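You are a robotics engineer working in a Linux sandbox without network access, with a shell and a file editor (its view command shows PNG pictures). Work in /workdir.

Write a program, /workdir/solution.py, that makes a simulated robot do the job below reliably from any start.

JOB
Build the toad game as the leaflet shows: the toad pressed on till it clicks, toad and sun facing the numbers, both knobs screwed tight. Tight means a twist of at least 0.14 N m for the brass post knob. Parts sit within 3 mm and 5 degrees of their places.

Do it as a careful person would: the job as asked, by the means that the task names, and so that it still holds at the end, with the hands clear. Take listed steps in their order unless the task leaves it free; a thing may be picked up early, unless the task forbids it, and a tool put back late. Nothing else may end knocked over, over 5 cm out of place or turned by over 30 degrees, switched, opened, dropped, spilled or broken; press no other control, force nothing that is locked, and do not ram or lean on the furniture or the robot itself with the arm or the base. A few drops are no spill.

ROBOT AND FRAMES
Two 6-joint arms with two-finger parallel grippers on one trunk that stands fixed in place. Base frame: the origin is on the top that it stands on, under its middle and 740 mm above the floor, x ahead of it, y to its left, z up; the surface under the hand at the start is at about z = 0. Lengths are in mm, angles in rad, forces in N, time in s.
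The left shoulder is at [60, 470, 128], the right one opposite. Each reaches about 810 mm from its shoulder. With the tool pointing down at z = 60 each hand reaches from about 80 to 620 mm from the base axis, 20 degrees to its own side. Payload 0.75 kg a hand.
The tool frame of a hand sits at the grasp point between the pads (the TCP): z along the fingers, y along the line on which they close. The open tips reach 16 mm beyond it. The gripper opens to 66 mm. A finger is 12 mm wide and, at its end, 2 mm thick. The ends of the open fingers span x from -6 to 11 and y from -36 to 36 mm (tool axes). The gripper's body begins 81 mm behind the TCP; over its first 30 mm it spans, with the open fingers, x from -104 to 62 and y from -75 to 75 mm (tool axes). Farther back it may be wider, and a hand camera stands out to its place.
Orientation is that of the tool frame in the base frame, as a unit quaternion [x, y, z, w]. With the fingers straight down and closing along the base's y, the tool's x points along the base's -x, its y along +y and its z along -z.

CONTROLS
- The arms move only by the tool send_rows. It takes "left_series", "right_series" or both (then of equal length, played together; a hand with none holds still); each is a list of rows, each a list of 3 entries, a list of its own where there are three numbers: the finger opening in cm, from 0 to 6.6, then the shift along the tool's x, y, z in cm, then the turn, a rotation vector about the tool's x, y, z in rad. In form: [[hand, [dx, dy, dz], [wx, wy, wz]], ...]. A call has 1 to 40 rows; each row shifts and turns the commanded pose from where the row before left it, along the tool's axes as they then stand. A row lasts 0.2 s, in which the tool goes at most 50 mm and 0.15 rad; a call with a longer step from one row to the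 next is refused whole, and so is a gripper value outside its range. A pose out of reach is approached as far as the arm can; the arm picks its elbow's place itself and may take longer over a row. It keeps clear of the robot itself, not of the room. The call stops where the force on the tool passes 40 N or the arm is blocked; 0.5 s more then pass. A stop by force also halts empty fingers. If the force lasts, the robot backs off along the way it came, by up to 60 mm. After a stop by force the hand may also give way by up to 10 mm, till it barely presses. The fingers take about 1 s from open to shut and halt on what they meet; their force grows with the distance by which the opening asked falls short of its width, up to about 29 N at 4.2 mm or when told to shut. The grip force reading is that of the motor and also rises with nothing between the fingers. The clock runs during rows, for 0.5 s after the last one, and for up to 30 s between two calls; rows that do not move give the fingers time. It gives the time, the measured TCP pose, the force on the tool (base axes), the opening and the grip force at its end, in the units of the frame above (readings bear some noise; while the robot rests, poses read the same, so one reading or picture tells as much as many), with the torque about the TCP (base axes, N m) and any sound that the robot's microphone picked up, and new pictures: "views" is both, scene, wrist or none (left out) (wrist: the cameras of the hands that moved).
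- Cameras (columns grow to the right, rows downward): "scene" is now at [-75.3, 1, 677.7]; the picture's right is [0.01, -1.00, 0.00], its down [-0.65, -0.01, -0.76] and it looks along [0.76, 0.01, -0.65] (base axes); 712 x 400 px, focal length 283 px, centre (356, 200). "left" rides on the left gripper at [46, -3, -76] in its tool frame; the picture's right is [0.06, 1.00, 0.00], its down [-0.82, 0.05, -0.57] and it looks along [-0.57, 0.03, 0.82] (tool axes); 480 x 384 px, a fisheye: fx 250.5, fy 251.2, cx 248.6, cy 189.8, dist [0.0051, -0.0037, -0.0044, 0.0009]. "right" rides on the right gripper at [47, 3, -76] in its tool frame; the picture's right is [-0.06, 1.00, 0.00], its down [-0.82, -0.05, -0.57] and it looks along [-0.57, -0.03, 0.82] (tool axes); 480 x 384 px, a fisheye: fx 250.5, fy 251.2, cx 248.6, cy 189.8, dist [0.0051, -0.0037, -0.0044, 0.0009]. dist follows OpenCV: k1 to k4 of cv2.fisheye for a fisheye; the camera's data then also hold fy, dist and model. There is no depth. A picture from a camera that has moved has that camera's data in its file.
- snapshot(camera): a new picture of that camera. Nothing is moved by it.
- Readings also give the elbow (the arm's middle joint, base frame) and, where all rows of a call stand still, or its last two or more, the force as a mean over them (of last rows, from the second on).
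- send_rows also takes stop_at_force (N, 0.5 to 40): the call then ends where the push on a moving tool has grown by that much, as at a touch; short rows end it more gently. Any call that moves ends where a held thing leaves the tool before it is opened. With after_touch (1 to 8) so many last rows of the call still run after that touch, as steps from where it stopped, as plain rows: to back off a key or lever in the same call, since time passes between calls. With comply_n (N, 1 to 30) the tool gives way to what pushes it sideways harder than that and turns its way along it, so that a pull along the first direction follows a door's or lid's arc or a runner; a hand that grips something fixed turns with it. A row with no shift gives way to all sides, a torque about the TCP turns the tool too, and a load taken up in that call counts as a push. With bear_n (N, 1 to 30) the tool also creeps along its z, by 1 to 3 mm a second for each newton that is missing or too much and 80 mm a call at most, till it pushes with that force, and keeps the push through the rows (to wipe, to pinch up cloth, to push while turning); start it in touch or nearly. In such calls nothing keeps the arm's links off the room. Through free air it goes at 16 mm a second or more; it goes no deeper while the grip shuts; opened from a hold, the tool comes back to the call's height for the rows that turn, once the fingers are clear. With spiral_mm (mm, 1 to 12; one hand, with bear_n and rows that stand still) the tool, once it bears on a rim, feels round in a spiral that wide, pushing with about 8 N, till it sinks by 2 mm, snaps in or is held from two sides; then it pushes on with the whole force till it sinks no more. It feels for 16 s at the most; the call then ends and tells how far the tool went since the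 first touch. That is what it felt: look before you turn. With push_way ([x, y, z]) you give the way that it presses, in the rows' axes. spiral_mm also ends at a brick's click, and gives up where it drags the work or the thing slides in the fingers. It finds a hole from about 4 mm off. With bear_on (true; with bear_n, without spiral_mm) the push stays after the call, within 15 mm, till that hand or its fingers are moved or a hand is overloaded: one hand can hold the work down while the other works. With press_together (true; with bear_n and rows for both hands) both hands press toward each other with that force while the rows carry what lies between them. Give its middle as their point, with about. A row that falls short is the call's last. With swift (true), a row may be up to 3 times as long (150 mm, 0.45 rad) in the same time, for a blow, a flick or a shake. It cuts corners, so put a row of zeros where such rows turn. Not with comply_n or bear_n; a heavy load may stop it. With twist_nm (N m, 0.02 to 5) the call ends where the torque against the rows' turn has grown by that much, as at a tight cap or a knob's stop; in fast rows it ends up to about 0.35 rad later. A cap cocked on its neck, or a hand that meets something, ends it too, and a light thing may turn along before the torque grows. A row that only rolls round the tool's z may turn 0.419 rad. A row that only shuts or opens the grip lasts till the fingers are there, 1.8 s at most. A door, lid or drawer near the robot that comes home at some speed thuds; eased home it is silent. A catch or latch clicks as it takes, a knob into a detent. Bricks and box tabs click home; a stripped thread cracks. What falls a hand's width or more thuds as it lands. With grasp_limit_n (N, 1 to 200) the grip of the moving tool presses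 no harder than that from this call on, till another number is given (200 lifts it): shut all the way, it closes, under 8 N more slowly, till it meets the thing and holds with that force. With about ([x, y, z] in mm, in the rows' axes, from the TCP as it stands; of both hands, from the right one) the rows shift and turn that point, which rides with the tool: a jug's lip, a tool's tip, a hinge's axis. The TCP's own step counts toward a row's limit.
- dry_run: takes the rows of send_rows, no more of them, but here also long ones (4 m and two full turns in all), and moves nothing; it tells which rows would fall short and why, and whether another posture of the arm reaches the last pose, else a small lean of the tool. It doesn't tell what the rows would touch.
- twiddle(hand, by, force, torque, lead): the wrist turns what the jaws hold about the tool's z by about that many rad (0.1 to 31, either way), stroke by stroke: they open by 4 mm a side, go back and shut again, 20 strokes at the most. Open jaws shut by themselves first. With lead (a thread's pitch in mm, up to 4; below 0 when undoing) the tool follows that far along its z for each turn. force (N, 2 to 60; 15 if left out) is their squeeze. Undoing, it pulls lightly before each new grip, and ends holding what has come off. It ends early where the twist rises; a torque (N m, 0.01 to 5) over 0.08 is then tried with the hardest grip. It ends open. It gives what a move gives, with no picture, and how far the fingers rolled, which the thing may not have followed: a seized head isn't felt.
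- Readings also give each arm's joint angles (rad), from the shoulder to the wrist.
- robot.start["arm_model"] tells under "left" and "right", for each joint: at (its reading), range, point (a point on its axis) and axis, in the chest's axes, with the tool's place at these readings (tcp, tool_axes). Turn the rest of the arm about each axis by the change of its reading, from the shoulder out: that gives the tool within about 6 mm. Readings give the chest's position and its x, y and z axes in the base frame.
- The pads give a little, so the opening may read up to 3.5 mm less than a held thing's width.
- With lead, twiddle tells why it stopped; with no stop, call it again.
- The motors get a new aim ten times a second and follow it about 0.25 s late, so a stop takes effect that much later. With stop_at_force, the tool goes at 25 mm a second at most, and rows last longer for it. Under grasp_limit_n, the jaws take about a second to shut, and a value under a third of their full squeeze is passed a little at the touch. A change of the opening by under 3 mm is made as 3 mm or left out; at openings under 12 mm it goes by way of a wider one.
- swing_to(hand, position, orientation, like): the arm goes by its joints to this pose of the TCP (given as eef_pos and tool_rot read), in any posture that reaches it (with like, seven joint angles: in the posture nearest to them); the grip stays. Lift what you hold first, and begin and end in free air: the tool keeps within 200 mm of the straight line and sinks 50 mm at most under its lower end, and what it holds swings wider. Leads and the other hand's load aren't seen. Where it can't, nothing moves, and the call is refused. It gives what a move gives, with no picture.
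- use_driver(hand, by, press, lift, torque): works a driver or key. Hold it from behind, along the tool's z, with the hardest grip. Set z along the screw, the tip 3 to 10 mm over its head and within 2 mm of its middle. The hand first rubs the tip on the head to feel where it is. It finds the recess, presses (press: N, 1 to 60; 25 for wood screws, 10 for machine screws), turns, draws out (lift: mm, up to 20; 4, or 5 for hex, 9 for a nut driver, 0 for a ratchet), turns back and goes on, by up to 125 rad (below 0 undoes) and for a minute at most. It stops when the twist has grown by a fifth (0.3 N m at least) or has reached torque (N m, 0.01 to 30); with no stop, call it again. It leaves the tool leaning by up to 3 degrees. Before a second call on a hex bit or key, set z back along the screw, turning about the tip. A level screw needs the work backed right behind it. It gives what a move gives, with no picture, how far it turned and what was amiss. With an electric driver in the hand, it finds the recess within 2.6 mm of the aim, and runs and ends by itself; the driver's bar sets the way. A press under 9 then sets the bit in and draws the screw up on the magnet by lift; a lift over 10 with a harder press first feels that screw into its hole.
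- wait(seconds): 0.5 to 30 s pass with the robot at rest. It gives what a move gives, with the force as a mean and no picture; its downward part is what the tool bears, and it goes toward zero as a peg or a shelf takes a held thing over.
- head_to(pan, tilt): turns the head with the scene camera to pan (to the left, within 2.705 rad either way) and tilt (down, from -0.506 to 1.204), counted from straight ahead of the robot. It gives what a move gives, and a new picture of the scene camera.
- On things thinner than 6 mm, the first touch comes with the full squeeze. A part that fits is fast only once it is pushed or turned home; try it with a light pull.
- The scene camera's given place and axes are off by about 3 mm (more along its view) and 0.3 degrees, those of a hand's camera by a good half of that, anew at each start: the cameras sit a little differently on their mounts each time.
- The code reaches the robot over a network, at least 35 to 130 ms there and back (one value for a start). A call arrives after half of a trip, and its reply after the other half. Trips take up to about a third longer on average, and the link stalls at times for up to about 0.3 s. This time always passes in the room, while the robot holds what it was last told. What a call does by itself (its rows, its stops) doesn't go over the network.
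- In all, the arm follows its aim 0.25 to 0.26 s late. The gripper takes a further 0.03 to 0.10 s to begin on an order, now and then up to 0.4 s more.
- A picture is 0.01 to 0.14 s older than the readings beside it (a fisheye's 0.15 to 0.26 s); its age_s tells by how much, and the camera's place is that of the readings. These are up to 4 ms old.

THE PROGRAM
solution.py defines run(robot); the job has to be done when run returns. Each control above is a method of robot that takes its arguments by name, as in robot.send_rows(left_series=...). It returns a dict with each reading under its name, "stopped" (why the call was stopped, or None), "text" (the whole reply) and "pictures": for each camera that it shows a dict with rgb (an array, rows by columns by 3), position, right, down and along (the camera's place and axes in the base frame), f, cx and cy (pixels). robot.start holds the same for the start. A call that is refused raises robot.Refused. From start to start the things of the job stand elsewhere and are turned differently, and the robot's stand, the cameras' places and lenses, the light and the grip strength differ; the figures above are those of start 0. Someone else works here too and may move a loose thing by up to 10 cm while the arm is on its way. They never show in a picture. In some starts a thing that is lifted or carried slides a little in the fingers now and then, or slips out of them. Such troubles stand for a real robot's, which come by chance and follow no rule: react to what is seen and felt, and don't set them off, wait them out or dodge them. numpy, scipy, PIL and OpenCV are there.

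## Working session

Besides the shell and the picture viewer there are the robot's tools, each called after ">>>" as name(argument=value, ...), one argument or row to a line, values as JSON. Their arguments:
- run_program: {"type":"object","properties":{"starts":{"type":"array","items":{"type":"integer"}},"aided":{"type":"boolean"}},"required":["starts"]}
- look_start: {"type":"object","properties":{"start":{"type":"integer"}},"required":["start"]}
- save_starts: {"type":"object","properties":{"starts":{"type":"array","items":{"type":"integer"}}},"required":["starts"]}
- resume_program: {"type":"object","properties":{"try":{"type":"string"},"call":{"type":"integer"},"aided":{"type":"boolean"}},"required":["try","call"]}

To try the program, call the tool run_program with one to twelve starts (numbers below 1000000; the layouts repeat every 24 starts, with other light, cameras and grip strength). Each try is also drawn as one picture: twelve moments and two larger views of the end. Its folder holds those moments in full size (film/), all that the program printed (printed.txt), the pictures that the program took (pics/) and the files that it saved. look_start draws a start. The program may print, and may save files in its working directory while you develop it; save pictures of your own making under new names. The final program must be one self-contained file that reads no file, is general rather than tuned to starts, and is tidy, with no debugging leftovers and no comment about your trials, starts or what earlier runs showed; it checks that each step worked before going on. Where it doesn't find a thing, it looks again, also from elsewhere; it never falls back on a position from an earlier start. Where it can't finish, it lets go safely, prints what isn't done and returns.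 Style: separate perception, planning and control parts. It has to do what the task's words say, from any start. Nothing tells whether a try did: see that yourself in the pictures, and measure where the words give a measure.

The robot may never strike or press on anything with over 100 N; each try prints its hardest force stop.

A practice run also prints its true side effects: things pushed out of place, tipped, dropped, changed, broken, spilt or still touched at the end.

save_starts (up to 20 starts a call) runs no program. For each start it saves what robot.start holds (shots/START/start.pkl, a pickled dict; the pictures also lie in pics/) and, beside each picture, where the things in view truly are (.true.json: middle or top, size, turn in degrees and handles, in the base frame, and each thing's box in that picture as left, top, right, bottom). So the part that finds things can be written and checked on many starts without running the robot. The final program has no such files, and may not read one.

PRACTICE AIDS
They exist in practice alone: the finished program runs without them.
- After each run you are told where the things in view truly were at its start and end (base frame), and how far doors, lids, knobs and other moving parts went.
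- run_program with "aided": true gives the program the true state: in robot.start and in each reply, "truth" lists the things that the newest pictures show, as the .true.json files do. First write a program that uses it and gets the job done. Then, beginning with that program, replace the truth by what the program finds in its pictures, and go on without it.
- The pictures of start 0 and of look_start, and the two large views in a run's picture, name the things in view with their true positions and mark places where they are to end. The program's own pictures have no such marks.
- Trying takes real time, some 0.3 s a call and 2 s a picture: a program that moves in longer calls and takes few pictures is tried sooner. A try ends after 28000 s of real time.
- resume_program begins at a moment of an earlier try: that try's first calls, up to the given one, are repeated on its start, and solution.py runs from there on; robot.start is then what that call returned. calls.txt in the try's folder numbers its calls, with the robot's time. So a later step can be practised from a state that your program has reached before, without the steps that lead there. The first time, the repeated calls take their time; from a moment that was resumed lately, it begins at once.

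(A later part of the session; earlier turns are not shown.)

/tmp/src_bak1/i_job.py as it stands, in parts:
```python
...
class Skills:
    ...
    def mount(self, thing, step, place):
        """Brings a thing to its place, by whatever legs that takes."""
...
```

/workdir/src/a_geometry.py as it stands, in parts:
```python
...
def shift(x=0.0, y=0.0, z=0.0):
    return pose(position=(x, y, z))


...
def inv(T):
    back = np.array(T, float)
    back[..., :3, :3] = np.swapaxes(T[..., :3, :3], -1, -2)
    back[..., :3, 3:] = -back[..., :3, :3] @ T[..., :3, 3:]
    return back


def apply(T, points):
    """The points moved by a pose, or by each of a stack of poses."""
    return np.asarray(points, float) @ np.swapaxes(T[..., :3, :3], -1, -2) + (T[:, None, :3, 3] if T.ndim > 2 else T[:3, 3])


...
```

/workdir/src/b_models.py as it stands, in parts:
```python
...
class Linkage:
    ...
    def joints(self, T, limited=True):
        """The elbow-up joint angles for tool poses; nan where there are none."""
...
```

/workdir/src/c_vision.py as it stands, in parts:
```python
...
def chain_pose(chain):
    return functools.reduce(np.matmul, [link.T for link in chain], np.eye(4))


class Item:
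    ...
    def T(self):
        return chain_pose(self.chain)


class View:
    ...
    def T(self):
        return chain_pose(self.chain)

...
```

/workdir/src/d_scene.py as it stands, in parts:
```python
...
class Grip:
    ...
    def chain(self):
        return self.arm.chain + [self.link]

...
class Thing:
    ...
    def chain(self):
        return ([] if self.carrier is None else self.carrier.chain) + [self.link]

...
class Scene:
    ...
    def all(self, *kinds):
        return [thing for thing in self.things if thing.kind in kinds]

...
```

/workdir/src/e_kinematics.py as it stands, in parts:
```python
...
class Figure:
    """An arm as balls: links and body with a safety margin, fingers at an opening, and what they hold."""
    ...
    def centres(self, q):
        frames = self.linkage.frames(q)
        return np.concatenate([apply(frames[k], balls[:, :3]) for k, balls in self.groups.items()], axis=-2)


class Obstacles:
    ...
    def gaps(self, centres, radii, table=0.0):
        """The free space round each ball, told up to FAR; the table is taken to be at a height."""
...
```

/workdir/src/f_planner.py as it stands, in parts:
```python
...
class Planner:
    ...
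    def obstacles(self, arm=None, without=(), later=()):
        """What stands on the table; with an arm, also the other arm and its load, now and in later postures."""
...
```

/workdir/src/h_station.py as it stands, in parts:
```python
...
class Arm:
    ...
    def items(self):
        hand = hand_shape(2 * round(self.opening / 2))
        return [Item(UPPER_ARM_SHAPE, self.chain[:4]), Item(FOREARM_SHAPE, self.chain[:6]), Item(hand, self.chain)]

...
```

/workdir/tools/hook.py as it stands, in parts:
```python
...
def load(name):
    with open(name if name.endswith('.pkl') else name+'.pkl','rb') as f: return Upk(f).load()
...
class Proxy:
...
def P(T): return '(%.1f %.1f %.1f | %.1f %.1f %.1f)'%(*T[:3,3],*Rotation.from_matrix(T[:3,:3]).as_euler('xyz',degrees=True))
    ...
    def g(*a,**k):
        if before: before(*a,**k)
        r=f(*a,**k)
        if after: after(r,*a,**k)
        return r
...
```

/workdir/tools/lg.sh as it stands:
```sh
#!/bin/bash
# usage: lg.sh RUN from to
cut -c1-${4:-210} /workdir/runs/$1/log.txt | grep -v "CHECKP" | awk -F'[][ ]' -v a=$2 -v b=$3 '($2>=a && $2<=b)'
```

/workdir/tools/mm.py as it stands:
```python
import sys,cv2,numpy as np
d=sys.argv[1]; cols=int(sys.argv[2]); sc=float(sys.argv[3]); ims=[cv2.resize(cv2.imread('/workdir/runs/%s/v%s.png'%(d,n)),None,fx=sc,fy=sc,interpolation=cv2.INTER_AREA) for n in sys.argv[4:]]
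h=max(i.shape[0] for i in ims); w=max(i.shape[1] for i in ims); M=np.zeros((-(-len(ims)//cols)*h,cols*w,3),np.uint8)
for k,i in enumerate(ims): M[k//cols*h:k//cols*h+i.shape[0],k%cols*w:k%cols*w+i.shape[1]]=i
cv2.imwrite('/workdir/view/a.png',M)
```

```bash
cd /workdir; cat src/d_scene.py
```

```text
# How far a fit may move a thing: mm along and degrees about its own axes.
FLAT = ((30, 30, 0.02), (0.01, 0.01, 15))
SETTLED = ((2.5, 2.5, 0.02), (0.01, 0.01, 1.5))
SEATED = ((0.5, 0.5, 0.15), (0.15, 0.15, 0.25))
THREADED = ((0.15, 0.15, 1.5), 0.02)
RESTING, LEANING, FAST = (4.0, 5.0), (2.5, 2.0), (0.02, 0.02)
FURNITURE = ("cabinet", "board tray", "deck tray")
SMALL = ("toad", "wheel", "bridge", "knob")
# Ranges of x and y: the table, and where each small thing is looked for first.
TABLE = np.array([(120.0, 760.0), (-600.0, 600.0)])
HAUNTS = {"bridge": ((500, 740), (130, 520)), **dict.fromkeys(("toad", "wheel", "knob"), ((420, 720), (-550, -110)))}


@functools.cache
def lies_of(kind, fallen):
    """The poses in which a thing may lie on a spot: upright, or in any way."""
    shape = SHAPES[kind]
    stances = turns(EX, 15, -90, 90) if kind in RACKS else np.eye(4) if kind == "deck" else shape.stances()
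    stances = stances if fallen or kind == "bridge" else np.eye(4)
    yaws = np.eye(4) if kind == "knob" and not fallen else turns(EZ, 10 if kind in SMALL else 5)
    return combos(slide(EZ, (0, DECK_REST_Z - TRAY_Z) if kind == "deck" else 0), shape.laid(combos(yaws, stances)))


class Grip:
    """What carries a held thing: the pads of a hand, between which it may slide and turn a little; a board only in their plane."""

    def __init__(self, arm):
        self.arm, self.link, self.width = arm, Link(shift(*PAD)), arm.opening
        self.play = ((2.5, 0.5, 2.5), (1.2, 4.0, 1.2))

    def square_up(self, thing):
        """Lays a board that is pinched by its faces flat against the pads."""
        T = shift(*-PAD) @ thing.in_hand
        if thing.kind in RACKS and abs(T[1, 1]) > 0.9:
            T = pose(rotation(np.cross(T[:3, 1] * np.sign(T[1, 1]), EY))) @ T
            self.link.set(shift(*PAD))
            thing.link.set(moved(T, -T[1, 3] * EY))
            self.play = ((2.5, 0.8, 2.5), (0.3, 4.0, 0.3))

    def renew(self):
        """From now on the thing may sit otherwise in the fingers than earlier views show it."""
        self.link = copy.copy(self.link)

    @property
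    def chain(self):
        return self.arm.chain + [self.link]

    @property
    def free(self):
        return {self.link: self.play, **self.arm.free}


class Thing:
    """A thing of the job; its link leads from what carries it: the base, another thing or a grip."""

    def __init__(self, kind, T=np.eye(4), carrier=None):
        self.kind, self.shape = kind, SHAPES[kind]
        self.link, self.carrier, self.looseness = Link(T), carrier, SETTLED

    @property
    def chain(self):
        return ([] if self.carrier is None else self.carrier.chain) + [self.link]

    @property
    def T(self):
        return chain_pose(self.chain)

    @property
    def middle(self):
        return apply(self.T, self.shape.centre)

    @property
    def free(self):
        return {self.link: self.looseness, **({} if self.carrier is None else self.carrier.free)}

    @property
    def held(self):
        return isinstance(self.carrier, Grip)

    @property
    def in_hand(self):
        """The pose of a held thing in the tool's frame."""
        return self.carrier.link.T @ self.link.T

    def as_now(self):
        """The thing as a picture shows it: if it is held, a twin that stays behind when the arm moves on."""
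        if not self.held:
            return self
        twin = copy.copy(self)
        twin.carrier = copy.copy(self.carrier)
        twin.carrier.arm = copy.copy(self.carrier.arm)
        return twin

    def put(self, T):
        self.link.set(inv(chain_pose(self.chain[:-1])) @ T)

    def pass_to(self, carrier, looseness):
        T, self.carrier, self.looseness = self.T, carrier, looseness
        self.put(T)

    def pin(self, spot):
        """Takes the thing as built in on a spot."""
        self.carrier, self.looseness = spot.base, SEATED
        self.put(spot.T)
        self.link.pinned = True


class Spot:
    """A pose for a thing, which goes along with the thing that it is on."""

    def __init__(self, base, T):
        self.base, self.place = base, T if base is None else inv(base.T) @ T

    @property
    def T(self):
        return self.place if self.base is None else self.base.T @ self.place

    def tool(self, thing, height, aside=np.zeros(3)):
        """The tool's pose that has a held thing at a height over this pose."""
        return self.T @ shift(*aside + height * EZ) @ inv(thing.in_hand)

    def misses(self, thing):
        """Where a thing's marks are, counted from where they should be."""
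        marks = thing.shape.marks
        return min((apply(inv(self.T) @ thing.T @ S, marks) - marks for S in thing.shape.symmetries), key=norm)

    def seats(self, thing):
        """Whether a thing sits here; a knob does so as soon as it stands on its stud."""
        return bool(np.all(np.abs(self.misses(thing)) < ((6, 6, 12) if thing.kind == "knob" else (3.5, 3.5, 3))))


def grid_poses(xs, ys, step):
    return combos(slide(EX, span(*xs, step)), slide(EY, span(*ys, step)))


class Scene:
    """What is known of the things on the table."""

    def __init__(self):
        self.things = []

    def all(self, *kinds):
        return [thing for thing in self.things if thing.kind in kinds]

    def one(self, kind):
        return self.all(kind)[0]

    def forget(self, thing):
        """Takes a thing as lost; its pose stays that at which it was last."""
        thing.pass_to(None, RESTING)
        self.things = [other for other in self.things if other is not thing]

    def balance(self, view):
        """Takes the colour of the bare table as the picture's white, if enough of it shows."""
        points = grid_poses((100, 690), (-560, 560), 16)[:, :3, 3] + 0.5 * EZ
        colours = lookup(view.picture.rgb, view.pixels(points[view.in_sight(points)])).astype(float) + 2
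        red, blue = np.log(colours[:, 0] / colours[:, 1]), np.log(colours[:, 2] / colours[:, 1])
        colours = colours[(np.abs(red - 0.11) < 0.14) & (np.abs(blue + 0.22) < 0.14) & (colours[:, 1] > 80)]
        if len(colours) >= 25:
            view.picture.white = np.median(colours / colours[:, 1:2], axis=0) * np.percentile(colours[:, 1], 60)

    @staticmethod
    def evidence(views, thing):
        """How well the views bear out a thing's pose: the shares of its edges and of its colours."""
        matches = [EdgeMatch(view, thing) for view in views]
        for match in matches:
            match.seek(2)
        shares, areas = np.transpose([view.colour_share(thing) for view in views])
        plain = thing.kind in ("leaflet", "board tray", "deck tray")
        return support(matches), 1.0 if plain else shares @ areas / (areas.sum() + 5)

    def locate(self, thing, views, poses, looseness=FLAT, keep=4, least_shown=0.0, **options):
        """Puts a thing at the best of many poses (base frame) at which enough of it shows; returns the evidence for it."""
        for view in views:
            view.items = view.others(thing) + [thing.as_now()]
        trials = []
        for T in best_poses(views, thing, poses, keep, **options):
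            thing.put(T)
            fit([(view, thing) for view in views], {thing.link: looseness}, COARSE_FIT[1:])
            thing.link.accept(looseness)
            shown = not least_shown or any(view.share_shown(thing) > least_shown for view in views)
            trials.append((self.evidence(views, thing) if shown else (0, 0), thing.link.home))
        evidence, T = max(trials, key=lambda trial: trial[0][0] + 0.6 * trial[0][1])
        thing.link.set(T)
        return evidence

    def find_in_hand(self, thing, views):
        """Finds a thing that may have slid or turned in the fingers: a little, by much, or also out of their plane."""
        start = thing.link.T
        trials = [(self.evidence(views, thing)[0] + 0.08, start)]
        for mm, deg, step, twist in ((12, 30, 3, 0), (30, 90, 3, 0), (9, 30, 6, 42))[:2 + (thing.kind in SMALL)]:
            spins = turns(EZ, 7 * deg / 30, -deg, deg) if thing.kind == "toad" and not twist else np.eye(4)
            slides = combos(slide(EX, span(-mm, mm, 3)), slide(EZ, span(-mm, mm, 3)), turns(EY, step, -deg, deg),
                            turns(EX, 7, -twist, twist), turns(EZ, 14, -twist, twist))
            edges, _ = self.locate(thing, views, combos(chain_pose(thing.carrier.chain), slides, start, spins), (1.5, 2.0))
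            trials.append((edges, thing.link.T))
            if max(trial[0] for trial in trials) > 0.66:
                break
        best = max(trials, key=lambda trial: trial[0])[1]
        thing.link.set(best)
        if best is not start:
            thing.carrier.square_up(thing)

    def find_near(self, thing, view):
        """Finds a large thing again that may have been moved: a little, or else by much; returns whether it was found."""
        start = thing.T
        for mm, deg, step in ((30, 15, 6), (130, 70, 8)):
            if self.locate(thing, [view], combos(start, grid_poses((-mm, mm), (-mm, mm), step), turns(EZ, step / 2, -deg, deg)))[0] > 0.55:
                return True
        thing.put(start)
        return False

    def ground(self, points):
        """The height of the flat surface that lies on top at each point, and the thing that it belongs to."""
        heights, owners = np.zeros(len(points)), np.full(len(points), None)
        for thing in self.all(*FURNITURE, "deck"):
            local, slab = apply(inv(thing.T), points), thing.shape.solids[0].corners
            top = thing.T[2, 3] + slab[:, 2].max()
            over = np.all(np.abs(local[:, :2]) < slab[:, :2].max(0), axis=1) & (heights < top) & (not thing.held)
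            heights[over], owners[over] = top, thing
        return heights, owners

    def spots(self, xs, ys, step):
        """Points of the ground within a rectangle on which nothing known stands, and the leaflet does not lie."""
        points = grid_poses(xs, ys, step)[:, :3, 3]
        points[:, 2] = self.ground(points)[0]
        for thing in self.things:
            height, room = (0, 18) if thing.kind == "leaflet" else (9, 2)
            points = points[thing.shape.depth(apply(inv(thing.T), points + height * EZ)) > room]
        return points

    def perches(self, thing):
        """Poses off the ground in which a lost thing may be: about where it was last, or in or on its places."""
        step, centre = next(step for step in STEPS if step.kind == thing.kind), thing.shape.centre
        seeds = np.vstack([thing.T[None], combos(self.one(step.base).T, step.places, slide(EZ, span(0, step.lips[0], 4)))])
        return combos(grid_poses((-12, 12), (-12, 12), 6), seeds, shift(*centre), turns(EX, 8, -24, 24), turns(EY, 6, -18, 18),
                      turns(EZ, 6, -12, 12), shift(*-centre))

    def search(self, thing, views, spots, fallen):
        """Looks for a thing at many spots, in each way that it may lie; if it is found, it joins the scene."""
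        colour = collections.Counter(thing.shape.skin_colour).most_common(1)[0][0]
        middles, hints, last = spots + min(thing.shape.centre[2], 12) * EZ, np.zeros(len(spots)), thing.T
        for view in views:
            near = cv2.dilate(view.picture.colour_map(colour), np.ones((25, 25) if thing.kind == "bridge" else (7, 7), np.uint8))
            hints += lookup(near, view.pixels(middles)) * view.in_sight(middles)
        lies = lies_of(thing.kind, fallen)
        spots = spots[np.argsort(-hints)[:min(np.sum(hints > 0.4), 600000 // len(lies))]]
        searches = [(combos([pose(position=spot) for spot in spots], lies), dict(keep=20, cell=60))][:len(spots)]
        trials = []
        for poses, options in searches + ([(self.perches(thing), dict(keep=8))] if fallen else []):
            edges, colours = self.locate(thing, views, poses, RESTING, least_shown=0.45, **options)
            trials += [(edges + 0.6 * colours, thing.T)] if edges > 0.62 and colours > 0.45 else []
        thing.put(max(trials, key=lambda trial: trial[0])[1] if trials else last)
        if trials:
            self.set_down(thing)
            self.things.append(thing)
        for view in views:
            view.items = view.others(thing) + ([thing] if trials else [])
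        return bool(trials)

    def set_down(self, thing):
        """Lets a thing rest on what lies under it: quite flat, if it nearly is."""
        heights, owners = self.ground(thing.middle[None])
        level = tilt_of(thing.T) < 3 * DEG and abs(thing.T[2, 3] - heights[0]) < 2.5
        if level:
            thing.put(flat(*thing.T[:2, 3], yaw_of(thing.T), heights[0]))
        thing.pass_to(owners[0], SETTLED if level else LEANING)

    def find_large_things(self, view):
        """Finds the cabinet, the deck, the trays and the leaflet in a view of the whole table."""
        def find(kind, *factors):
            thing = Thing(kind)
            edges, colours = self.locate(thing, [view], combos(*factors), keep=6)
            if edges < 0.55 or colours < 0.35:
                raise Trouble(f"the {kind} was not found")
            self.things.append(thing)
            return thing

        self.things = []
        find("cabinet", grid_poses((380, 640), (-160, 160), 9), turns(EZ, 5))
        deck = find("deck", grid_poses((360, 600), (-450, -150), 8), turns(EZ, 5), shift(z=DECK_REST_Z))
        tray = find("deck tray", deck.T, grid_poses((-12, 12), (-68, -32), 4), turns(EZ, 2, -6, 6), shift(z=-DECK_REST_Z))
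        deck.pass_to(tray, SETTLED)
        find("leaflet", grid_poses((130, 260), (-220, 220), 7), turns(EZ, 3, 60, 120))
        tray = find("full board tray", grid_poses((420, 600), (180, 440), 7), turns(EZ, 4, 40, 140))
        tray.kind, tray.shape = "board tray", SHAPES["board tray"]
        boards = [Thing(kind, shift(0, y, TRAY_Z), tray) for kind, ys in RACKS.items() for y in ys]
        self.things += boards
        view.items += boards

    @staticmethod
    def orient(view, landmark, link, reach_deg):
        """Turns a link of the view's camera, which may be off by some degrees, till a landmark fits."""
        camera, start, trials = view.T, link.T, []
        pan, roll = span(-reach_deg, reach_deg, 0.6) * DEG, span(-reach_deg, reach_deg, 1.5) * DEG
        poses = combos(camera, turn(EX, pan), turn(EY, pan), turn(EZ, roll), inv(camera) @ landmark.T)
        before = chain_pose(view.chain[:view.chain.index(link)])
        for T in best_poses([view], landmark, poses, keep=4, blur=2.2):
            link.T = inv(before) @ landmark.T @ inv(T) @ before @ start
            trials.append((support(fit([(view, landmark)], {link: (15, reach_deg)}, COARSE_FIT)), link.T))
            link.T = start
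        quality, link.T = max(trials, key=lambda trial: trial[0])
        return quality

    def sightings(self, views, reach=520):
        """The pairs of a view and a thing that lies near enough before its camera."""
        pairs = []
        for view in views:
            for thing in (item for item in view.items if isinstance(item, Thing) and item.kind != "leaflet"):
                local = apply(inv(view.T), thing.middle)
                near = view.picture.lens is None or norm(local) < min(reach, 12 * thing.shape.radius)
                if near and local[2] > -thing.shape.radius:
                    pairs.append((view, thing))
        return pairs

    def refine(self, views, spreads=FINE_FIT, loose=()):
        """Fits the cameras and the things in sight to the views; `loose` frees more links, or frees them more."""
        sightings, free = self.sightings(views), {}
        for owner in [*views, *(thing for _, thing in sightings)]:
            free.update(owner.free)
        matches = fit(sightings, {**free, **dict(loose)}, spreads)
        for _, thing in sightings:
            for link, looseness in thing.free.items():
                link.accept(looseness)
        return matches
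```

```bash
cd /workdir; cat > /tmp/a.py <<'E'
exec(open('/workdir/tools/mv.py').read())
J=load('runs/044_start129/c476'); sc=J.scene; pl=J.planner; L,R=J.station.arms
v=load('runs/044_start129/v425')
print([type(i).__name__ for i in v.items][-4:])
hand=v.items[-1]; TR_=hand.T; TL=chain_pose(v.chain[:-1]); print(P(TR_),P(TL))
qR=R.linkage.joints(TR_,limited=False)
fr=Figure(R.linkage,56); cr=fr.centres(qR)
for d in (0,5,8,12,16,22):
    qL=L.linkage.joints(TL@shift(z=d),limited=False); fl=Figure(L.linkage,65); cl=fl.centres(qL)
    D=cdist(cl,cr)-fl.radii[:,None]-fr.radii; i,j=np.unravel_index(D.argmin(),D.shape)
    print(d,D.min(),apply(inv(TL@shift(z=d)),cl[i]),fl.radii[i],apply(inv(TR_),cr[j]),fr.radii[j])
    o=pl.obstacles(without=sc.all('toad')); g=o.gaps(cl,fl.radii); print('   things',g.min(),apply(inv(TL@shift(z=d)),cl[g.argmin()]))
E
python3 /tmp/a.py
```

```text
['Thing', 'Item', 'Item', 'Item']
(420.6 0.7 125.3 | -179.7 -41.5 88.8) (424.2 45.0 111.9 | -179.9 10.4 101.8)
0 -20.87094049112089 [ -78.   -0. -126.] 37.0 [ 50.   0. -79.] 20.0
   things 10.58100548877932 [ 4.8 34.3 14. ]
5 -25.273945732327004 [ -78.   -0. -126.] 37.0 [ 50.   0. -79.] 20.0
   things 9.352126462668112 [ 4.8 34.3 14. ]
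8 -27.823251270320434 [ -78.   -0. -126.] 37.0 [ 50.   0. -79.] 20.0
   things 8.6407867934546 [ 4.8 34.9 10. ]
12 -31.071839071113775 [ -78.    0. -126.] 37.0 [ 50.   0. -79.] 20.0
   things 7.351155316467228 [ 4.8 35.9  5. ]
16 -34.081527278773805 [ -78.    0. -126.] 37.0 [ 50.   0. -79.] 20.0
   things 5.854039007130108 [ 2.2 37.4 -1. ]
22 -37.90191931233309 [ -78.   -0. -126.] 37.0 [ 50.   0. -79.] 20.0
   things 4.074113601264035 [ 2.  39.1 -8. ]
```

```bash
cd /workdir; tools/lg.sh 044_start129 223 332 200
```

```text
[223 410 530] watch x 0.7..0.7 y -0.1..0.1 z 0.1..0.2 | x 0.5..0.5 y -0.8..-0.1 z -0.3..0.0 [0.95 0.99]
[223 410 531] sight divider True [0.95 0.99] (430.9 43.5 9.9 | 0.1 -0.1 -177.0) x 0.5..0.5 y -0.7..-0.1 z -0.3..0.1
[223 410 531]   true cabinet [430.0, 77.0, 59.0] 94.0 0 [0.0, 117.0] believed (429.5 78.1 -0.0 | -0.0 -0.0 93.3) [429.  78.  58.]
[223 410 531]   true divider [428.0, 112.0, 33.0] 4.0 0 [10.0, 56.0] believed (427.8 113.0 10.0 | 0.0 0.0 3.3) [428. 113.  33.]
[223 410 531]   true divider [431.0, 42.0, 33.0] -177.0 0 [10.0, 56.0] believed (431.5 43.2 10.0 | -0.0 0.0 -176.7) [431.  43.  33.]
[223 410 531] ===== build_in deck
[224 410 533] table [('cabinet', 0.93), ('deck tray', 0.93), ('leaflet', 0.75), ('board tray', 0.94)]
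[224 410 533] ROUTE deck right fit 6.8 pad[ 0 30 19] lean30 w14 (428.9 77.7 58.0 | -0.0 -0.0 93.6) None
[229 425 542] sight deck True [0.92 0.98] (492.5 -232.4 23.0 | -0.0 0.0 86.8) 
[232 428 545] sight deck True [0.93 0.98] (492.0 -232.4 23.0 | -0.0 0.0 86.9) 
[236 432 549] fingers 0 [13.3]
[239 435 552] sight deck True [0.94 0.96] (490.1 -232.1 44.6 | 0.5 0.1 87.0) 
[239 435 553] ROUTE deck right fit 5.0 pad[ 1 30 19] lean30 w13 (428.9 77.7 58.0 | 0.0 0.0 93.6) None
[244 448 569] settle miss right 6.8 [-0.6 -2.  -6.4] [10.5 12.   0.6] q [0.9  0.82 0.67 0.36 1.28 2.37] dq [-1. -1. 20.  0. -5. -5.] bias [-1. -3.  5. -4. -1.  2.]
[246 449 572] sight deck True [0.95 0.96] (427.6 76.5 115.6 | 0.5 0.2 93.8) 
[253 463 593] in hand (-0.45 0.38 -1.19 | 0.32 0.27 -0.22)
[253 463 594] sight deck True [0.95 0.95] (428.7 76.2 117.1 | 0.5 0.1 93.7) 
[253 463 594] observed 3 x -1.8..-0.8 y 1.1..2.4 z 58.1..60.1 (-1.18 1.15 1.83 | 0.04 0.11 -0.33) [0.9  0.85]
[256 469 601] settle miss right 4.1 [-0.3 -0.5 -4. ] [ 9.7 12.6 -0.1] q [0.91 0.82 0.71 0.35 1.24 2.37] dq [ 0.  6. -0. -2.  4.  2.] bias [-1. -1.  6. -4.  0.  4.]
[260 471 606] watch x -0.7..-0.7 y 0.4..0.4 z 45.4..48.1 | x -1.1..-0.9 y 0.3..0.6 z 44.9..48.0 [0.89 0.94]
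[263 474 610] settle miss right 0.9 [ 0.9 -0.  -0.1] [ 4.2  4.8 -3.6] q [0.91 0.81 0.7  0.35 1.23 2.37] dq [-1.  2. -3. -0.  0.  1.] bias [-0.  1.  8. -4.  0.  4.]
[267 476 614] watch x -0.3..0.0 y -1.1..-0.7 z 50.8..51.0 | x 0.3..0.5 y -1.0..-0.8 z 51.3..52.9 [0.93 0.93]
[270 480 618] settle miss right 2.7 [ 0.1 -0.  -2.7] [ 9.9 13.3 -1.3] q [0.91 0.82 0.7  0.35 1.24 2.37] dq [-1.  4.  1.  2. -1.  2.] bias [-0.  4.  5. -4.  2.  5.]
[274 482 622] watch x -0.4..0.1 y -0.3..0.3 z 47.5..48.7 | x -0.7..-0.2 y -0.3..0.4 z 48.0..48.8 [0.95 0.94]
[275 485 625] lowered (0.09 0.08 -0.11 | 0.02 -0.02 0.08) [ 9.3 12.2 -0.3]
[279 487 629] watch x -0.1..0.1 y -0.2..0.0 z 41.0..41.2 | x 0.1..0.2 y 0.6..0.7 z 41.8..43.3 [0.93 0.94]
[286 493 637] watch x -0.4..-0.2 y -0.7..-0.4 z 10.1..10.8 | x -0.8..-0.8 y -1.4..-1.4 z 10.9..12.1 [0.93 0.95]
[293 498 644] watch x -0.4..-0.3 y 0.2..0.3 z 10.2..11.3 | x -0.1..0.4 y -0.4..0.3 z 12.3..13.1 [0.92 0.95]
[294 500 646] lowered (1.45 0.20 -3.31 | -0.29 -0.16 -0.00) [1.2 0.7 0.9]
[298 503 650] watch x -0.8..-0.3 y -0.6..-0.0 z 4.0..5.4 | x -0.3..0.3 y 0.4..1.2 z 2.7..4.6 [0.93 0.96]
[302 507 653] settle miss right 1.0 [ 0.7 -0.7  0.1] [-6.7 -8.4 -2.8] q [0.91 0.81 0.85 0.37 1.1  2.31] dq [ 0. -1.  0. -6.  1.  6.] bias [-1.  4.  6. -4.  3.  2.]
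[306 509 657] watch x -1.3..-0.6 y -1.1..-0.2 z 10.5..11.7 | x -1.5..-0.9 y -1.5..-0.7 z 11.2..11.6 [0.91 0.95]
[313 514 664] watch x -0.7..-0.2 y -0.2..0.4 z 10.5..11.0 | x -0.1..0.6 y -1.1..-0.3 z 11.4..12.6 [0.95 0.95]
[316 518 666] settle miss right 2.5 [-0.1  0.1  2.5] [ 4.7  6.5 -2.8] q [0.91 0.81 0.83 0.36 1.12 2.32] dq [  0.   1. -10.  -1.  10.   1.] bias [-0.  2.  6. -5.  2.  3.]
[320 520 671] watch x -0.1..0.4 y -0.1..0.4 z 13.4..13.6 | x -0.1..0.4 y -0.3..0.4 z 14.0..14.3 [0.95 0.94]
[321 523 673] lowered (-0.17 0.45 -0.35 | -0.02 -0.08 0.27) [1.3 1.6 0.8]
[325 525 677] watch x -0.8..-0.1 y -0.9..0.0 z 0.8..1.5 | x -0.1..-0.1 y -0.5..-0.4 z -0.1..1.1 [0.95 0.96]
[326 527 679] lowered (2.14 0.84 -2.29 | -0.34 0.53 0.17) [ 4.3  3.6 -1.2]
[326 527 679] INSERTED deck x 0.3..1.3 y -1.5..-0.3 z -0.6..2.1
[332 531 684] watch x 0.3..1.3 y -1.5..-0.3 z -0.6..2.1 | x 0.1..0.7 y -1.1..-0.4 z 0.3..1.2 [0.96 0.96]
[332 531 685] sight deck True [0.96 0.96] (430.3 78.4 58.7 | 0.2 -0.1 93.3) x 0.0..0.7 y -1.2..-0.4 z 0.2..1.3
[332 531 685]   true cabinet [430.0, 77.0, 59.0] 94.0 0 [0.0, 117.0] believed (429.6 78.0 -0.0 | 0.0 -0.0 93.5) [430.  78.  58.]
[332 531 685]   true deck [430.0, 77.0, 75.0] 93.0 0 [58.0, 92.0] believed (429.6 78.0 58.0 | 0.0 -0.0 93.5) [430.  78.  75.]
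[332 531 685] ===== ferry knob
```

```bash
cd /workdir; tools/lg.sh 044_start122 95 215 170; echo ......; tools/lg.sh 044_start122 445 500 170
```

```text
[97 241 298] sight divider True [0.97 0.68] (544.5 266.6 5.0 | 0.0 -0.0 90.7) 
[99 244 301] fingers 0 [4.8]
[102 247 305] sight divider True [0.94 0.82] (544.7 268.4 27.5 | 0.2 -0.5 90.9) 
[102 247 305] ROUTE divider left fit 4.4 pad[-2  0 34] lean30 w5 (470.7 -5.6 10.0 | 0.0 0.0 180.0) None
[108 265 329] sight divider True [0.94 0.82] (471.3 -4.6 70.2 | -0.1 -0.4 179.6) 
[115 280 348] sight divider True [0.81 0.88] (474.4 -5.1 72.7 | -0.2 0.4 179.8) 
[115 280 348] observed 3 x -3.2..-3.2 y -0.4..-0.3 z 62.2..63.3 (0.61 0.12 -0.12 | 0.13 -0.10 0.09) [0.88 0.85]
[118 285 352] settle miss left 2.7 [-2.   1.4 -1.2] [-6.5  9.7 -1.9] q [ 1.    0.83  0.79 -0.45  1.25 -2.06] dq [  0. -12.  25.   2. -11.   2.] bias [-0. -4.  7.  0. -5. 
[122 287 357] watch x 2.1..2.1 y -1.7..-1.2 z 49.5..50.1 | x 2.1..2.1 y -1.5..-1.3 z 49.4..50.1 [0.91 0.86]
[125 290 361] settle miss left 2.2 [-1.2  1.1 -1.4] [ 0.6 -0.7  1.7] q [ 1.    0.84  0.78 -0.45  1.26 -2.06] dq [-0. -5. 13.  2. -3.  3.] bias [ 0. -8. 12.  1. -8.  4.]
[129 293 366] watch x 1.4..1.4 y -1.3..-1.1 z 49.2..49.9 | x 1.5..1.5 y -1.9..-1.7 z 48.9..49.6 [0.78 0.86]
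[132 297 370] settle miss left 4.3 [-1.7  2.1 -3.2] [-5.   7.8 -0.9] q [ 1.    0.83  0.79 -0.45  1.25 -2.07] dq [ 0. -6. 20.  1. -4.  1.] bias [  0. -13.  17.   1. -12.  
[136 299 375] watch x 2.0..2.0 y -2.4..-2.2 z 47.2..48.2 | x 1.7..1.7 y -2.5..-2.4 z 47.1..48.5 [0.9  0.86]
[137 302 378] lowered (-1.27 -4.82 1.89 | 0.64 -0.76 0.34) [-4.8  7.   2.2]
[141 305 383] watch x 0.6..0.6 y -5.3..-5.3 z 37.6..39.7 | x 0.8..0.8 y -5.2..-4.9 z 36.7..40.3 [0.9  0.85]
[144 308 387] settle miss left 6.3 [3.9 2.4 4.2] [ 3.3 -2.8  7.9] q [ 1.    0.84  0.86 -0.49  1.16 -2.02] dq [ -5. -11.  12. -10. -12.  -8.] bias [ -4. -18.  16.  -2. -11
[148 311 393] in hand (2.00 -0.05 -0.53 | -0.02 0.21 0.79)
[148 311 394] sight divider True [0.93 0.76] (466.2 -3.7 35.5 | 0.5 -10.9 178.9) 
[148 311 394] watch x -4.4..-4.3 y -3.0..-1.7 z 26.3..28.3 | x 2.5..5.4 y -3.5..-0.4 z 10.9..40.0 [0.93 0.76]
[148 311 394] PRINT Trouble: the divider sits askew in the hand.
[152 317 402] table [('cabinet', 0.92), ('deck tray', 0.96), ('leaflet', 0.7), ('board tray', 0.93)]
[152 317 402] ROUTE divider left hand over 36.9 pad[-1  0 31] lean42 w5 (397.5 -0.2 177.9 | -18.2 -4.9 74.1) pad[-60   0  34] lean15 w6
[152 317 402] ROUTE divider left hand over 13.4 pad[-1  0 31] lean42 w5 (398.3 -0.5 178.2 | -20.8 -0.4 85.5) pad[-30   0  34] lean30 w6
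[152 317 402] ROUTE divider left hand over 13.4 pad[-1  0 31] lean42 w5 (398.3 -0.5 178.2 | -20.8 -0.4 85.5) pad[-30   0  34] lean30 w6
[158 339 424] sight divider True [0.88 0.97] (395.9 -1.6 174.8 | -19.8 -1.4 85.5) 
[161 342 429] sight divider True [0.89 0.97] (395.2 -1.7 175.3 | -19.7 -1.5 85.0) 
[164 346 432] settle miss right 2.8 [-1.2 -0.9 -2.3] [-3.4 -4.4 -2.3] q [ 0.93  0.21  1.49  0.04  0.8  -0.67] dq [ -1.  -5.  16.   7. -13.  -6.] bias [-2. -6.  4.  3. -4.
[165 347 434] fingers 0 [4.8]
[168 351 438] ROUTE divider right fit 5.8 pad[-31   0  31] lean30 w5 (469.7 -75.2 10.0 | 0.0 -0.0 -0.6) None
[174 358 448] sight divider True [0.88 0.8 ] (472.2 -74.9 74.8 | -0.1 -0.3 -0.8) 
[181 372 466] in hand (0.18 0.30 -1.02 | 0.15 -0.24 0.08)
[181 372 467] sight divider True [0.89 0.93] (470.7 -74.0 77.4 | 0.2 -0.4 -0.7) 
[181 372 467] observed 3 x 0.5..0.5 y 0.2..0.8 z 66.8..68.0 (0.06 -0.75 0.02 | 0.18 0.13 -0.12) [0.87 0.88]
[184 378 473] settle miss right 2.8 [1.1 0.8 2.4] [-0.1 -0.9  0.1] q [ 0.96  0.51  1.35 -0.51  1.03  1.18] dq [  1.   2. -10.  -4.   8.   2.] bias [ 0. -1.  4. -3. -3. -0
[188 380 478] watch x 1.3..1.3 y 0.5..0.9 z 53.2..53.9 | x 1.4..1.4 y 1.2..2.0 z 54.6..55.0 [0.92 0.92]
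[195 386 488] watch x -0.2..-0.2 y 0.5..0.9 z 50.6..50.8 | x -0.2..-0.2 y 1.2..1.2 z 50.6..50.9 [0.94 0.9 ]
[198 390 492] settle miss right 1.8 [ 0.2 -0.8 -1.6] [ 1.4  3.2 -0.2] q [ 0.96  0.5   1.38 -0.51  1.01  1.19] dq [-1.  1.  3.  0. -2.  2.] bias [ 0.  0.  7. -3. -7.  3.]
[202 393 498] watch x 0.1..0.2 y -1.1..-0.7 z 49.2..49.5 | x -0.1..-0.0 y -0.9..-0.6 z 50.4..50.5 [0.94 0.91]
[203 396 501] lowered (-0.89 0.64 -1.16 | 0.06 0.13 0.28) [0.2 1.  1.8]
[207 398 506] watch x 0.1..0.1 y 0.2..0.9 z 42.2..42.6 | x -0.7..-0.7 y -0.5..0.5 z 41.7..41.9 [0.95 0.9 ]
[214 404 514] watch x 0.6..0.6 y 0.6..0.8 z 22.9..23.1 | x 0.4..0.4 y 0.3..0.5 z 22.1..22.1 [0.9  0.88]
[215 406 516] lowered (-0.67 -0.02 -0.25 | -0.06 0.01 -0.14) [0.5 0.2 2.5]
......
[445 741 943] sight knob True [0.89 0.94] (296.9 125.9 24.7 | 0.2 0.2 103.6) 
[449 747 952] in hand (-0.80 -0.34 -0.72 | 0.48 9.72 0.05)
[449 747 953] sight knob True [0.71 0.88] (297.0 124.3 26.1 | 0.8 8.0 103.9) 
[449 747 953] observed 2 x -1.1..0.1 y -1.9..-1.8 z 26.0..26.1 (0.79 0.05 -0.95 | -0.04 -1.45 -0.12) None
[452 752 958] lowered (5.84 -0.71 -4.03 | 0.03 0.70 0.19) [ 0.6  2.1 10.5]
[455 756 961] ===== build_in toad
[457 757 963] table [('cabinet', 0.95), ('deck tray', 0.93), ('leaflet', 0.68), ('board tray', 0.95)]
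[457 757 963] ROUTE toad right fit 4.9 pad[ 0  0 14] lean20 w45 (442.0 -39.7 66.0 | 0.0 -0.0 89.9) None
[461 768 970] sight toad False [0.22 0.37] (616.3 -257.9 5.0 | -0.0 -0.0 91.2) 
[461 768 970]   true toad [568.0, -274.0, 34.0] 93.0 0 [5.0, 62.0] believed (616.3 -257.9 5.0 | -0.0 -0.0 91.2) [ 619. -258.   33.]
[461 768 970] PRINT Trouble: the toad is not where it was.
[462 768 972] table [('cabinet', 0.95), ('deck tray', 0.92), ('leaflet', 0.68), ('board tray', 0.95)]
[466 776 982] search toad True (570.8 -270.4 5.0 | 0.0 0.0 95.3) [0.79 0.92]
[469 786 995] search toad True (569.0 -272.6 5.0 | 0.0 0.0 95.1) [0.66 0.9 ]
[469 786 996] ROUTE toad right fit 3.4 pad[ 0  0 14] lean20 w45 (442.4 -37.1 66.1 | -0.0 0.1 89.8) None
[473 797 1004] sight toad True [0.72 0.92] (569.1 -271.9 5.0 | -0.0 0.0 94.4) 
[476 799 1007] sight toad True [0.68 0.93] (566.9 -272.3 5.0 | -0.0 0.0 93.5) 
[479 804 1010] fingers 0 [41.5]
[482 806 1015] in hand (-0.00 -0.00 0.00 | 0.00 0.00 0.00)
[482 806 1015] sight toad True [0.73 0.9 ] (564.7 -273.3 24.9 | 3.0 -0.2 93.1) 
[482 806 1015] ROUTE toad right fit 3.1 pad[ 0 -1 12] lean22 w42 (443.1 -37.8 66.0 | 0.0 -0.0 88.2) None
[486 813 1025] in hand (0.00 0.00 0.00 | 0.00 0.00 0.00)
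[486 813 1025] sight toad True [0.72 0.92] (442.7 -37.5 92.6 | 0.6 0.2 87.9) 
[493 834 1055] in hand (0.00 0.00 0.00 | 0.00 0.00 0.00)
[493 834 1055] sight toad True [0.64 0.93] (444.6 -37.1 89.0 | -1.3 -1.0 90.6) 
[493 834 1056] observed 3 x 1.2..2.0 y -4.7..-3.9 z 21.9..23.9 (-0.72 -0.47 -0.54 | -2.41 0.66 -1.21) [0.95 0.95]
[496 841 1064] settle miss right 2.6 [-0.2 -0.1 -2.6] [ 5.4  7.7 -2.3] q [ 0.96  0.7   0.98 -0.33  1.3   1.06] dq [ -0.  -2.  12.   1. -12.   5.] bias [-1.  8. -1.  2. -4
[500 844 1069] watch x -0.1..-0.0 y 0.1..0.2 z 12.3..12.5 | x -0.1..0.4 y 0.4..0.8 z 12.8..13.2 [0.65 0.91]
```

```bash
cd /workdir; ls runs/044_start122/v1[0-4]*.png; cat > /tmp/a.py <<'E'
exec(open('/workdir/tools/mv.py').read())
J=load('runs/044_start122/c0') ; L,R=J.station.arms
cs=sorted(glob.glob('runs/044_start122/c*.pkl'),key=lambda f:int(f.split('/c')[-1][:-4])); print([c.split('/')[-1] for c in cs])
J=load(cs[2]); L,R=J.station.arms; print('offsets',L.offsets,R.offsets,L.mount.T[:3,3])
for n in (115,120,122,127,129,134,136,139,141,146,148):
    try: v=load('runs/044_start122/v%03d'%n)
    except FileNotFoundError: continue
    To=v.items[-1].T; Tm=chain_pose(v.chain[:-1]); left=v.chain[0].T[1,3]>0
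    TL,TR_=(Tm,To) if left else (To,Tm)
    qL=L.linkage.joints(TL,limited=False); qR=R.linkage.joints(TR_,limited=False)
    fl=Figure(L.linkage,5); fr=Figure(R.linkage,66); cl=fl.centres(qL); cr=fr.centres(qR)
    D=cdist(cl,cr)-fl.radii[:,None]-fr.radii; i,j=np.unravel_index(D.argmin(),D.shape)
    o=J.planner.obstacles(); g=o.gaps(cl,fl.radii)
    print(n,left,'%.1f'%D.min(),apply(inv(TL),cl[i]),apply(inv(TR_),cr[j]),'things %.1f'%g.min(),apply(inv(TL),cl[g.argmin()]),qL,qL-L.offsets)
E
python3 /tmp/a.py; python3 - <<'E'
import pickle
s=pickle.load(open('/workdir/shots/0/start.pkl','rb')); print(s['arm_model']['left'])
E
```

```text
runs/044_start122/v1001.png
runs/044_start122/v1003.png
runs/044_start122/v1006.png
runs/044_start122/v1008.png
runs/044_start122/v1014.png
runs/044_start122/v1016.png
runs/044_start122/v102.png
runs/044_start122/v1021.png
runs/044_start122/v1023.png
runs/044_start122/v1026.png
runs/044_start122/v1028.png
runs/044_start122/v1034.png
runs/044_start122/v1036.png
runs/044_start122/v1041.png
runs/044_start122/v1043.png
runs/044_start122/v1046.png
runs/044_start122/v1048.png
runs/044_start122/v1054.png
runs/044_start122/v1056.png
runs/044_start122/v1060.png
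runs/044_start122/v1062.png
runs/044_start122/v1065.png
runs/044_start122/v1067.png
runs/044_start122/v1073.png
runs/044_start122/v1075.png
runs/044_start122/v108.png
runs/044_start122/v1080.png
runs/044_start122/v1082.png
runs/044_start122/v1085.png
runs/044_start122/v1087.png
runs/044_start122/v1090.png
runs/044_start122/v1092.png
runs/044_start122/v1100.png
runs/044_start122/v1111.png
runs/044_start122/v112.png
runs/044_start122/v1122.png
runs/044_start122/v1132.png
runs/044_start122/v1140.png
runs/044_start122/v1149.png
runs/044_start122/v115.png
runs/044_start122/v1158.png
runs/044_start122/v1167.png
runs/044_start122/v1180.png
runs/044_start122/v1194.png
runs/044_start122/v1198.png
runs/044_start122/v120.png
runs/044_start122/v1201.png
runs/044_start122/v1208.png
runs/044_start122/v1211.png
runs/044_start122/v122.png
runs/044_start122/v1222.png
runs/044_start122/v1225.png
runs/044_start122/v1232.png
runs/044_start122/v1236.png
runs/044_start122/v1239.png
runs/044_start122/v1242.png
runs/044_start122/v1247.png
runs/044_start122/v1249.png
runs/044_start122/v1252.png
runs/044_start122/v1254.png
runs/044_start122/v1262.png
runs/044_start122/v127.png
runs/044_start122/v1273.png
runs/044_start122/v1284.png
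runs/044_start122/v129.png
runs/044_start122/v1293.png
runs/044_start122/v1301.png
runs/044_start122/v1311.png
runs/044_start122/v1320.png
runs/044_start122/v1329.png
runs/044_start122/v134.png
runs/044_start122/v1340.png
runs/044_start122/v136.png
runs/044_start122/v139.png
runs/044_start122/v141.png
runs/044_start122/v146.png
runs/044_start122/v148.png
['c0.pkl', 'c42.pkl', 'c89.pkl', 'c226.pkl', 'c301.pkl', 'c399.pkl', 'c455.pkl', 'c597.pkl', 'c670.pkl', 'c725.pkl', 'c797.pkl', 'c844.pkl', 'c891.pkl', 'c969.pkl', 'c1192.pkl', 'c1357.pkl']
offsets [ 0.02  0.   -0.   -0.07 -0.02  0.03] [-0.02 -0.    0.    0.06 -0.03 -0.  ] [ 46.4   -1.64 -76.13]
115 False 26.3 [  3.  52. -97.] [  9.  -37.9  -1. ] things 40.0 [-294.28 -431.21 -247.09] [ 1.    0.85  0.71 -0.46  1.3  -2.08] [ 0.98  0.85  0.71 -0.38  1.32 -2.11]
120 True 26.1 [  3.  52. -97.] [  8.5 -34.8  14. ] things 34.1 [ -78.   -0. -126.] [ 1.    0.84  0.78 -0.46  1.26 -2.06] [ 0.98  0.84  0.78 -0.38  1.28 -2.09]
122 False 26.1 [  3.  52. -97.] [  8.5 -34.8  14. ] things 34.0 [ -78.    0. -126.] [ 1.    0.84  0.77 -0.46  1.26 -2.06] [ 0.98  0.84  0.77 -0.38  1.28 -2.08]
127 True 25.4 [  3.  52. -97.] [  8.5 -34.8  14. ] things 34.3 [ -78.   -0. -126.] [ 1.    0.84  0.77 -0.46  1.26 -2.06] [ 0.98  0.84  0.77 -0.38  1.28 -2.08]
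129 False 25.6 [  3.  52. -97.] [  8.5 -34.8  14. ] things 33.6 [ -78.   -0. -126.] [ 1.    0.84  0.78 -0.46  1.26 -2.05] [ 0.98  0.84  0.78 -0.38  1.28 -2.08]
134 True 25.1 [  3.  52. -97.] [  8.5 -34.8  14. ] things 33.3 [ -78.   -0. -126.] [ 1.    0.84  0.77 -0.46  1.26 -2.05] [ 0.98  0.84  0.77 -0.38  1.28 -2.08]
136 False 24.6 [  3.  52. -97.] [  8.5 -34.8  14. ] things 33.7 [ -78.   -0. -126.] [ 1.    0.84  0.77 -0.46  1.26 -2.06] [ 0.98  0.84  0.77 -0.38  1.28 -2.08]
139 True 21.6 [  3.  52. -97.] [  8.5 -34.8  14. ] things 30.3 [ -78.   -0. -126.] [ 1.    0.85  0.8  -0.46  1.24 -2.05] [ 0.98  0.84  0.8  -0.38  1.26 -2.08]
141 False 21.4 [  3.  52. -97.] [  8.5 -34.8  14. ] things 30.4 [ -78.   -0. -126.] [ 1.    0.85  0.8  -0.46  1.24 -2.05] [ 0.98  0.85  0.8  -0.38  1.26 -2.08]
146 True 10.8 [ -7.5  11.1 -16. ] [31.79  3.65 31.57] things 23.7 [ -78.   -0. -126.] [ 1.    0.85  0.85 -0.5   1.17 -2.01] [ 0.98  0.84  0.85 -0.42  1.19 -2.04]
148 False 138.5 [ 34.34 -37.59  32.45] [  8.5 -34.8  14. ] things -180.3 [  36.84  -41.89 -181.25] [ 0.91  1.82  0.2  -2.97  1.89 -0.85] [ 0.89  1.82  0.2  -2.9   1.91 -0.88]
{'at': [0.90862, 0.33545, 0.0, 0.96395, 0.0, 1.8579, 0.90321], 'range': [[-3.05433, 3.05433], [-1.81514, 1.22173], [0.0, 0.0], [0.03491, 3.10669], [-3.05433, 3.05433], [-1.8326, 2.19911], [-3.05433, 3.05433]], 'point': [[60.0, 470.0, -48.0], [60.0, 470.0, 0.0], [60.0, 470.0, 0.0], [155.3, 347.8, 263.7], [273.8, 195.8, 317.3], [333.0, 119.8, 344.1], [332.0, 121.1, 239.4]], 'axis': [[0.0, 0.0, -1.0], [0.7887, 0.6148, 0.0], [0.0, 0.0, 0.0], [0.7887, 0.6148, 0.0], [-0.5923, 0.7598, -0.268], [0.7887, 0.6148, 0.0], [0.0097, -0.0124, 0.9999]], 'slides': [False, False, False, False, False, False, False], 'tcp': [331.1, 122.3, 144.4], 'tool_axes': [[-0.9999, 0.0046,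 0.009], [0.0047, 0.9999, 0.0124], [-0.0089, 0.0124, -0.9999]]}
```

```bash
cd /workdir; cp -r src /tmp/src_bak7; cat tools/build.py; cat > /tmp/a.py <<'E'
exec(open('/workdir/tools/mv.py').read())
for n in (115,120,136,139):
    v=load('runs/044_start122/v%03d'%n)
    To=v.items[-1].T; Tm=chain_pose(v.chain[:-1]); left=v.chain[0].T[1,3]>0
    TL,TR_=(Tm,To) if left else (To,Tm)
    print(n,P(TL),P(TR_))
    if n==120: print(np.round(TL,5).tolist(),np.round(TR_,5).tolist())
E
python3 /tmp/a.py; python3 tools/mm.py 044_start122 3 0.9 115 120 122 136 141 148
```

```text
import sys,glob
src='\n\n'.join(open(f).read().strip('\n')+'\n' for f in sorted(glob.glob('/workdir/src/*.py')))
if len(sys.argv)>1:
    src+='\n\n'+open('/workdir/tools/hook.py').read()+'\n\n'+open('/workdir/tools/%s.py'%sys.argv[1]).read()
open('/workdir/solution.py','w').write(src); compile(src,'solution.py','exec'); print(src.count('\n'),'lines')
115 (467.6 -5.2 110.0 | -179.9 -30.5 -0.0) (506.9 -85.7 157.6 | -158.5 -49.1 81.1)
120 (462.7 -4.2 97.0 | 180.0 -29.9 -0.1) (507.0 -85.4 157.4 | -158.5 -49.1 81.1)
[[0.86719, -0.00103, 0.49798, 462.66522], [-0.00086, -1.0, -0.00057, -4.16933], [0.49798, 7e-05, -0.86719, 97.00505], [0.0, 0.0, 0.0, 1.0]] [[0.10098, 0.96186, -0.25421, 507.0026], [0.64657, 0.13075, 0.75157, -85.3918], [0.75614, -0.24026, -0.6087, 157.39435], [0.0, 0.0, 0.0, 1.0]]
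136 (462.7 -3.3 95.1 | -179.7 -29.6 0.1) (506.5 -85.0 156.7 | -158.4 -49.1 81.4)
139 (464.0 -0.8 85.6 | -179.4 -29.4 -0.1) (506.4 -85.0 156.3 | -158.4 -49.1 81.4)
```

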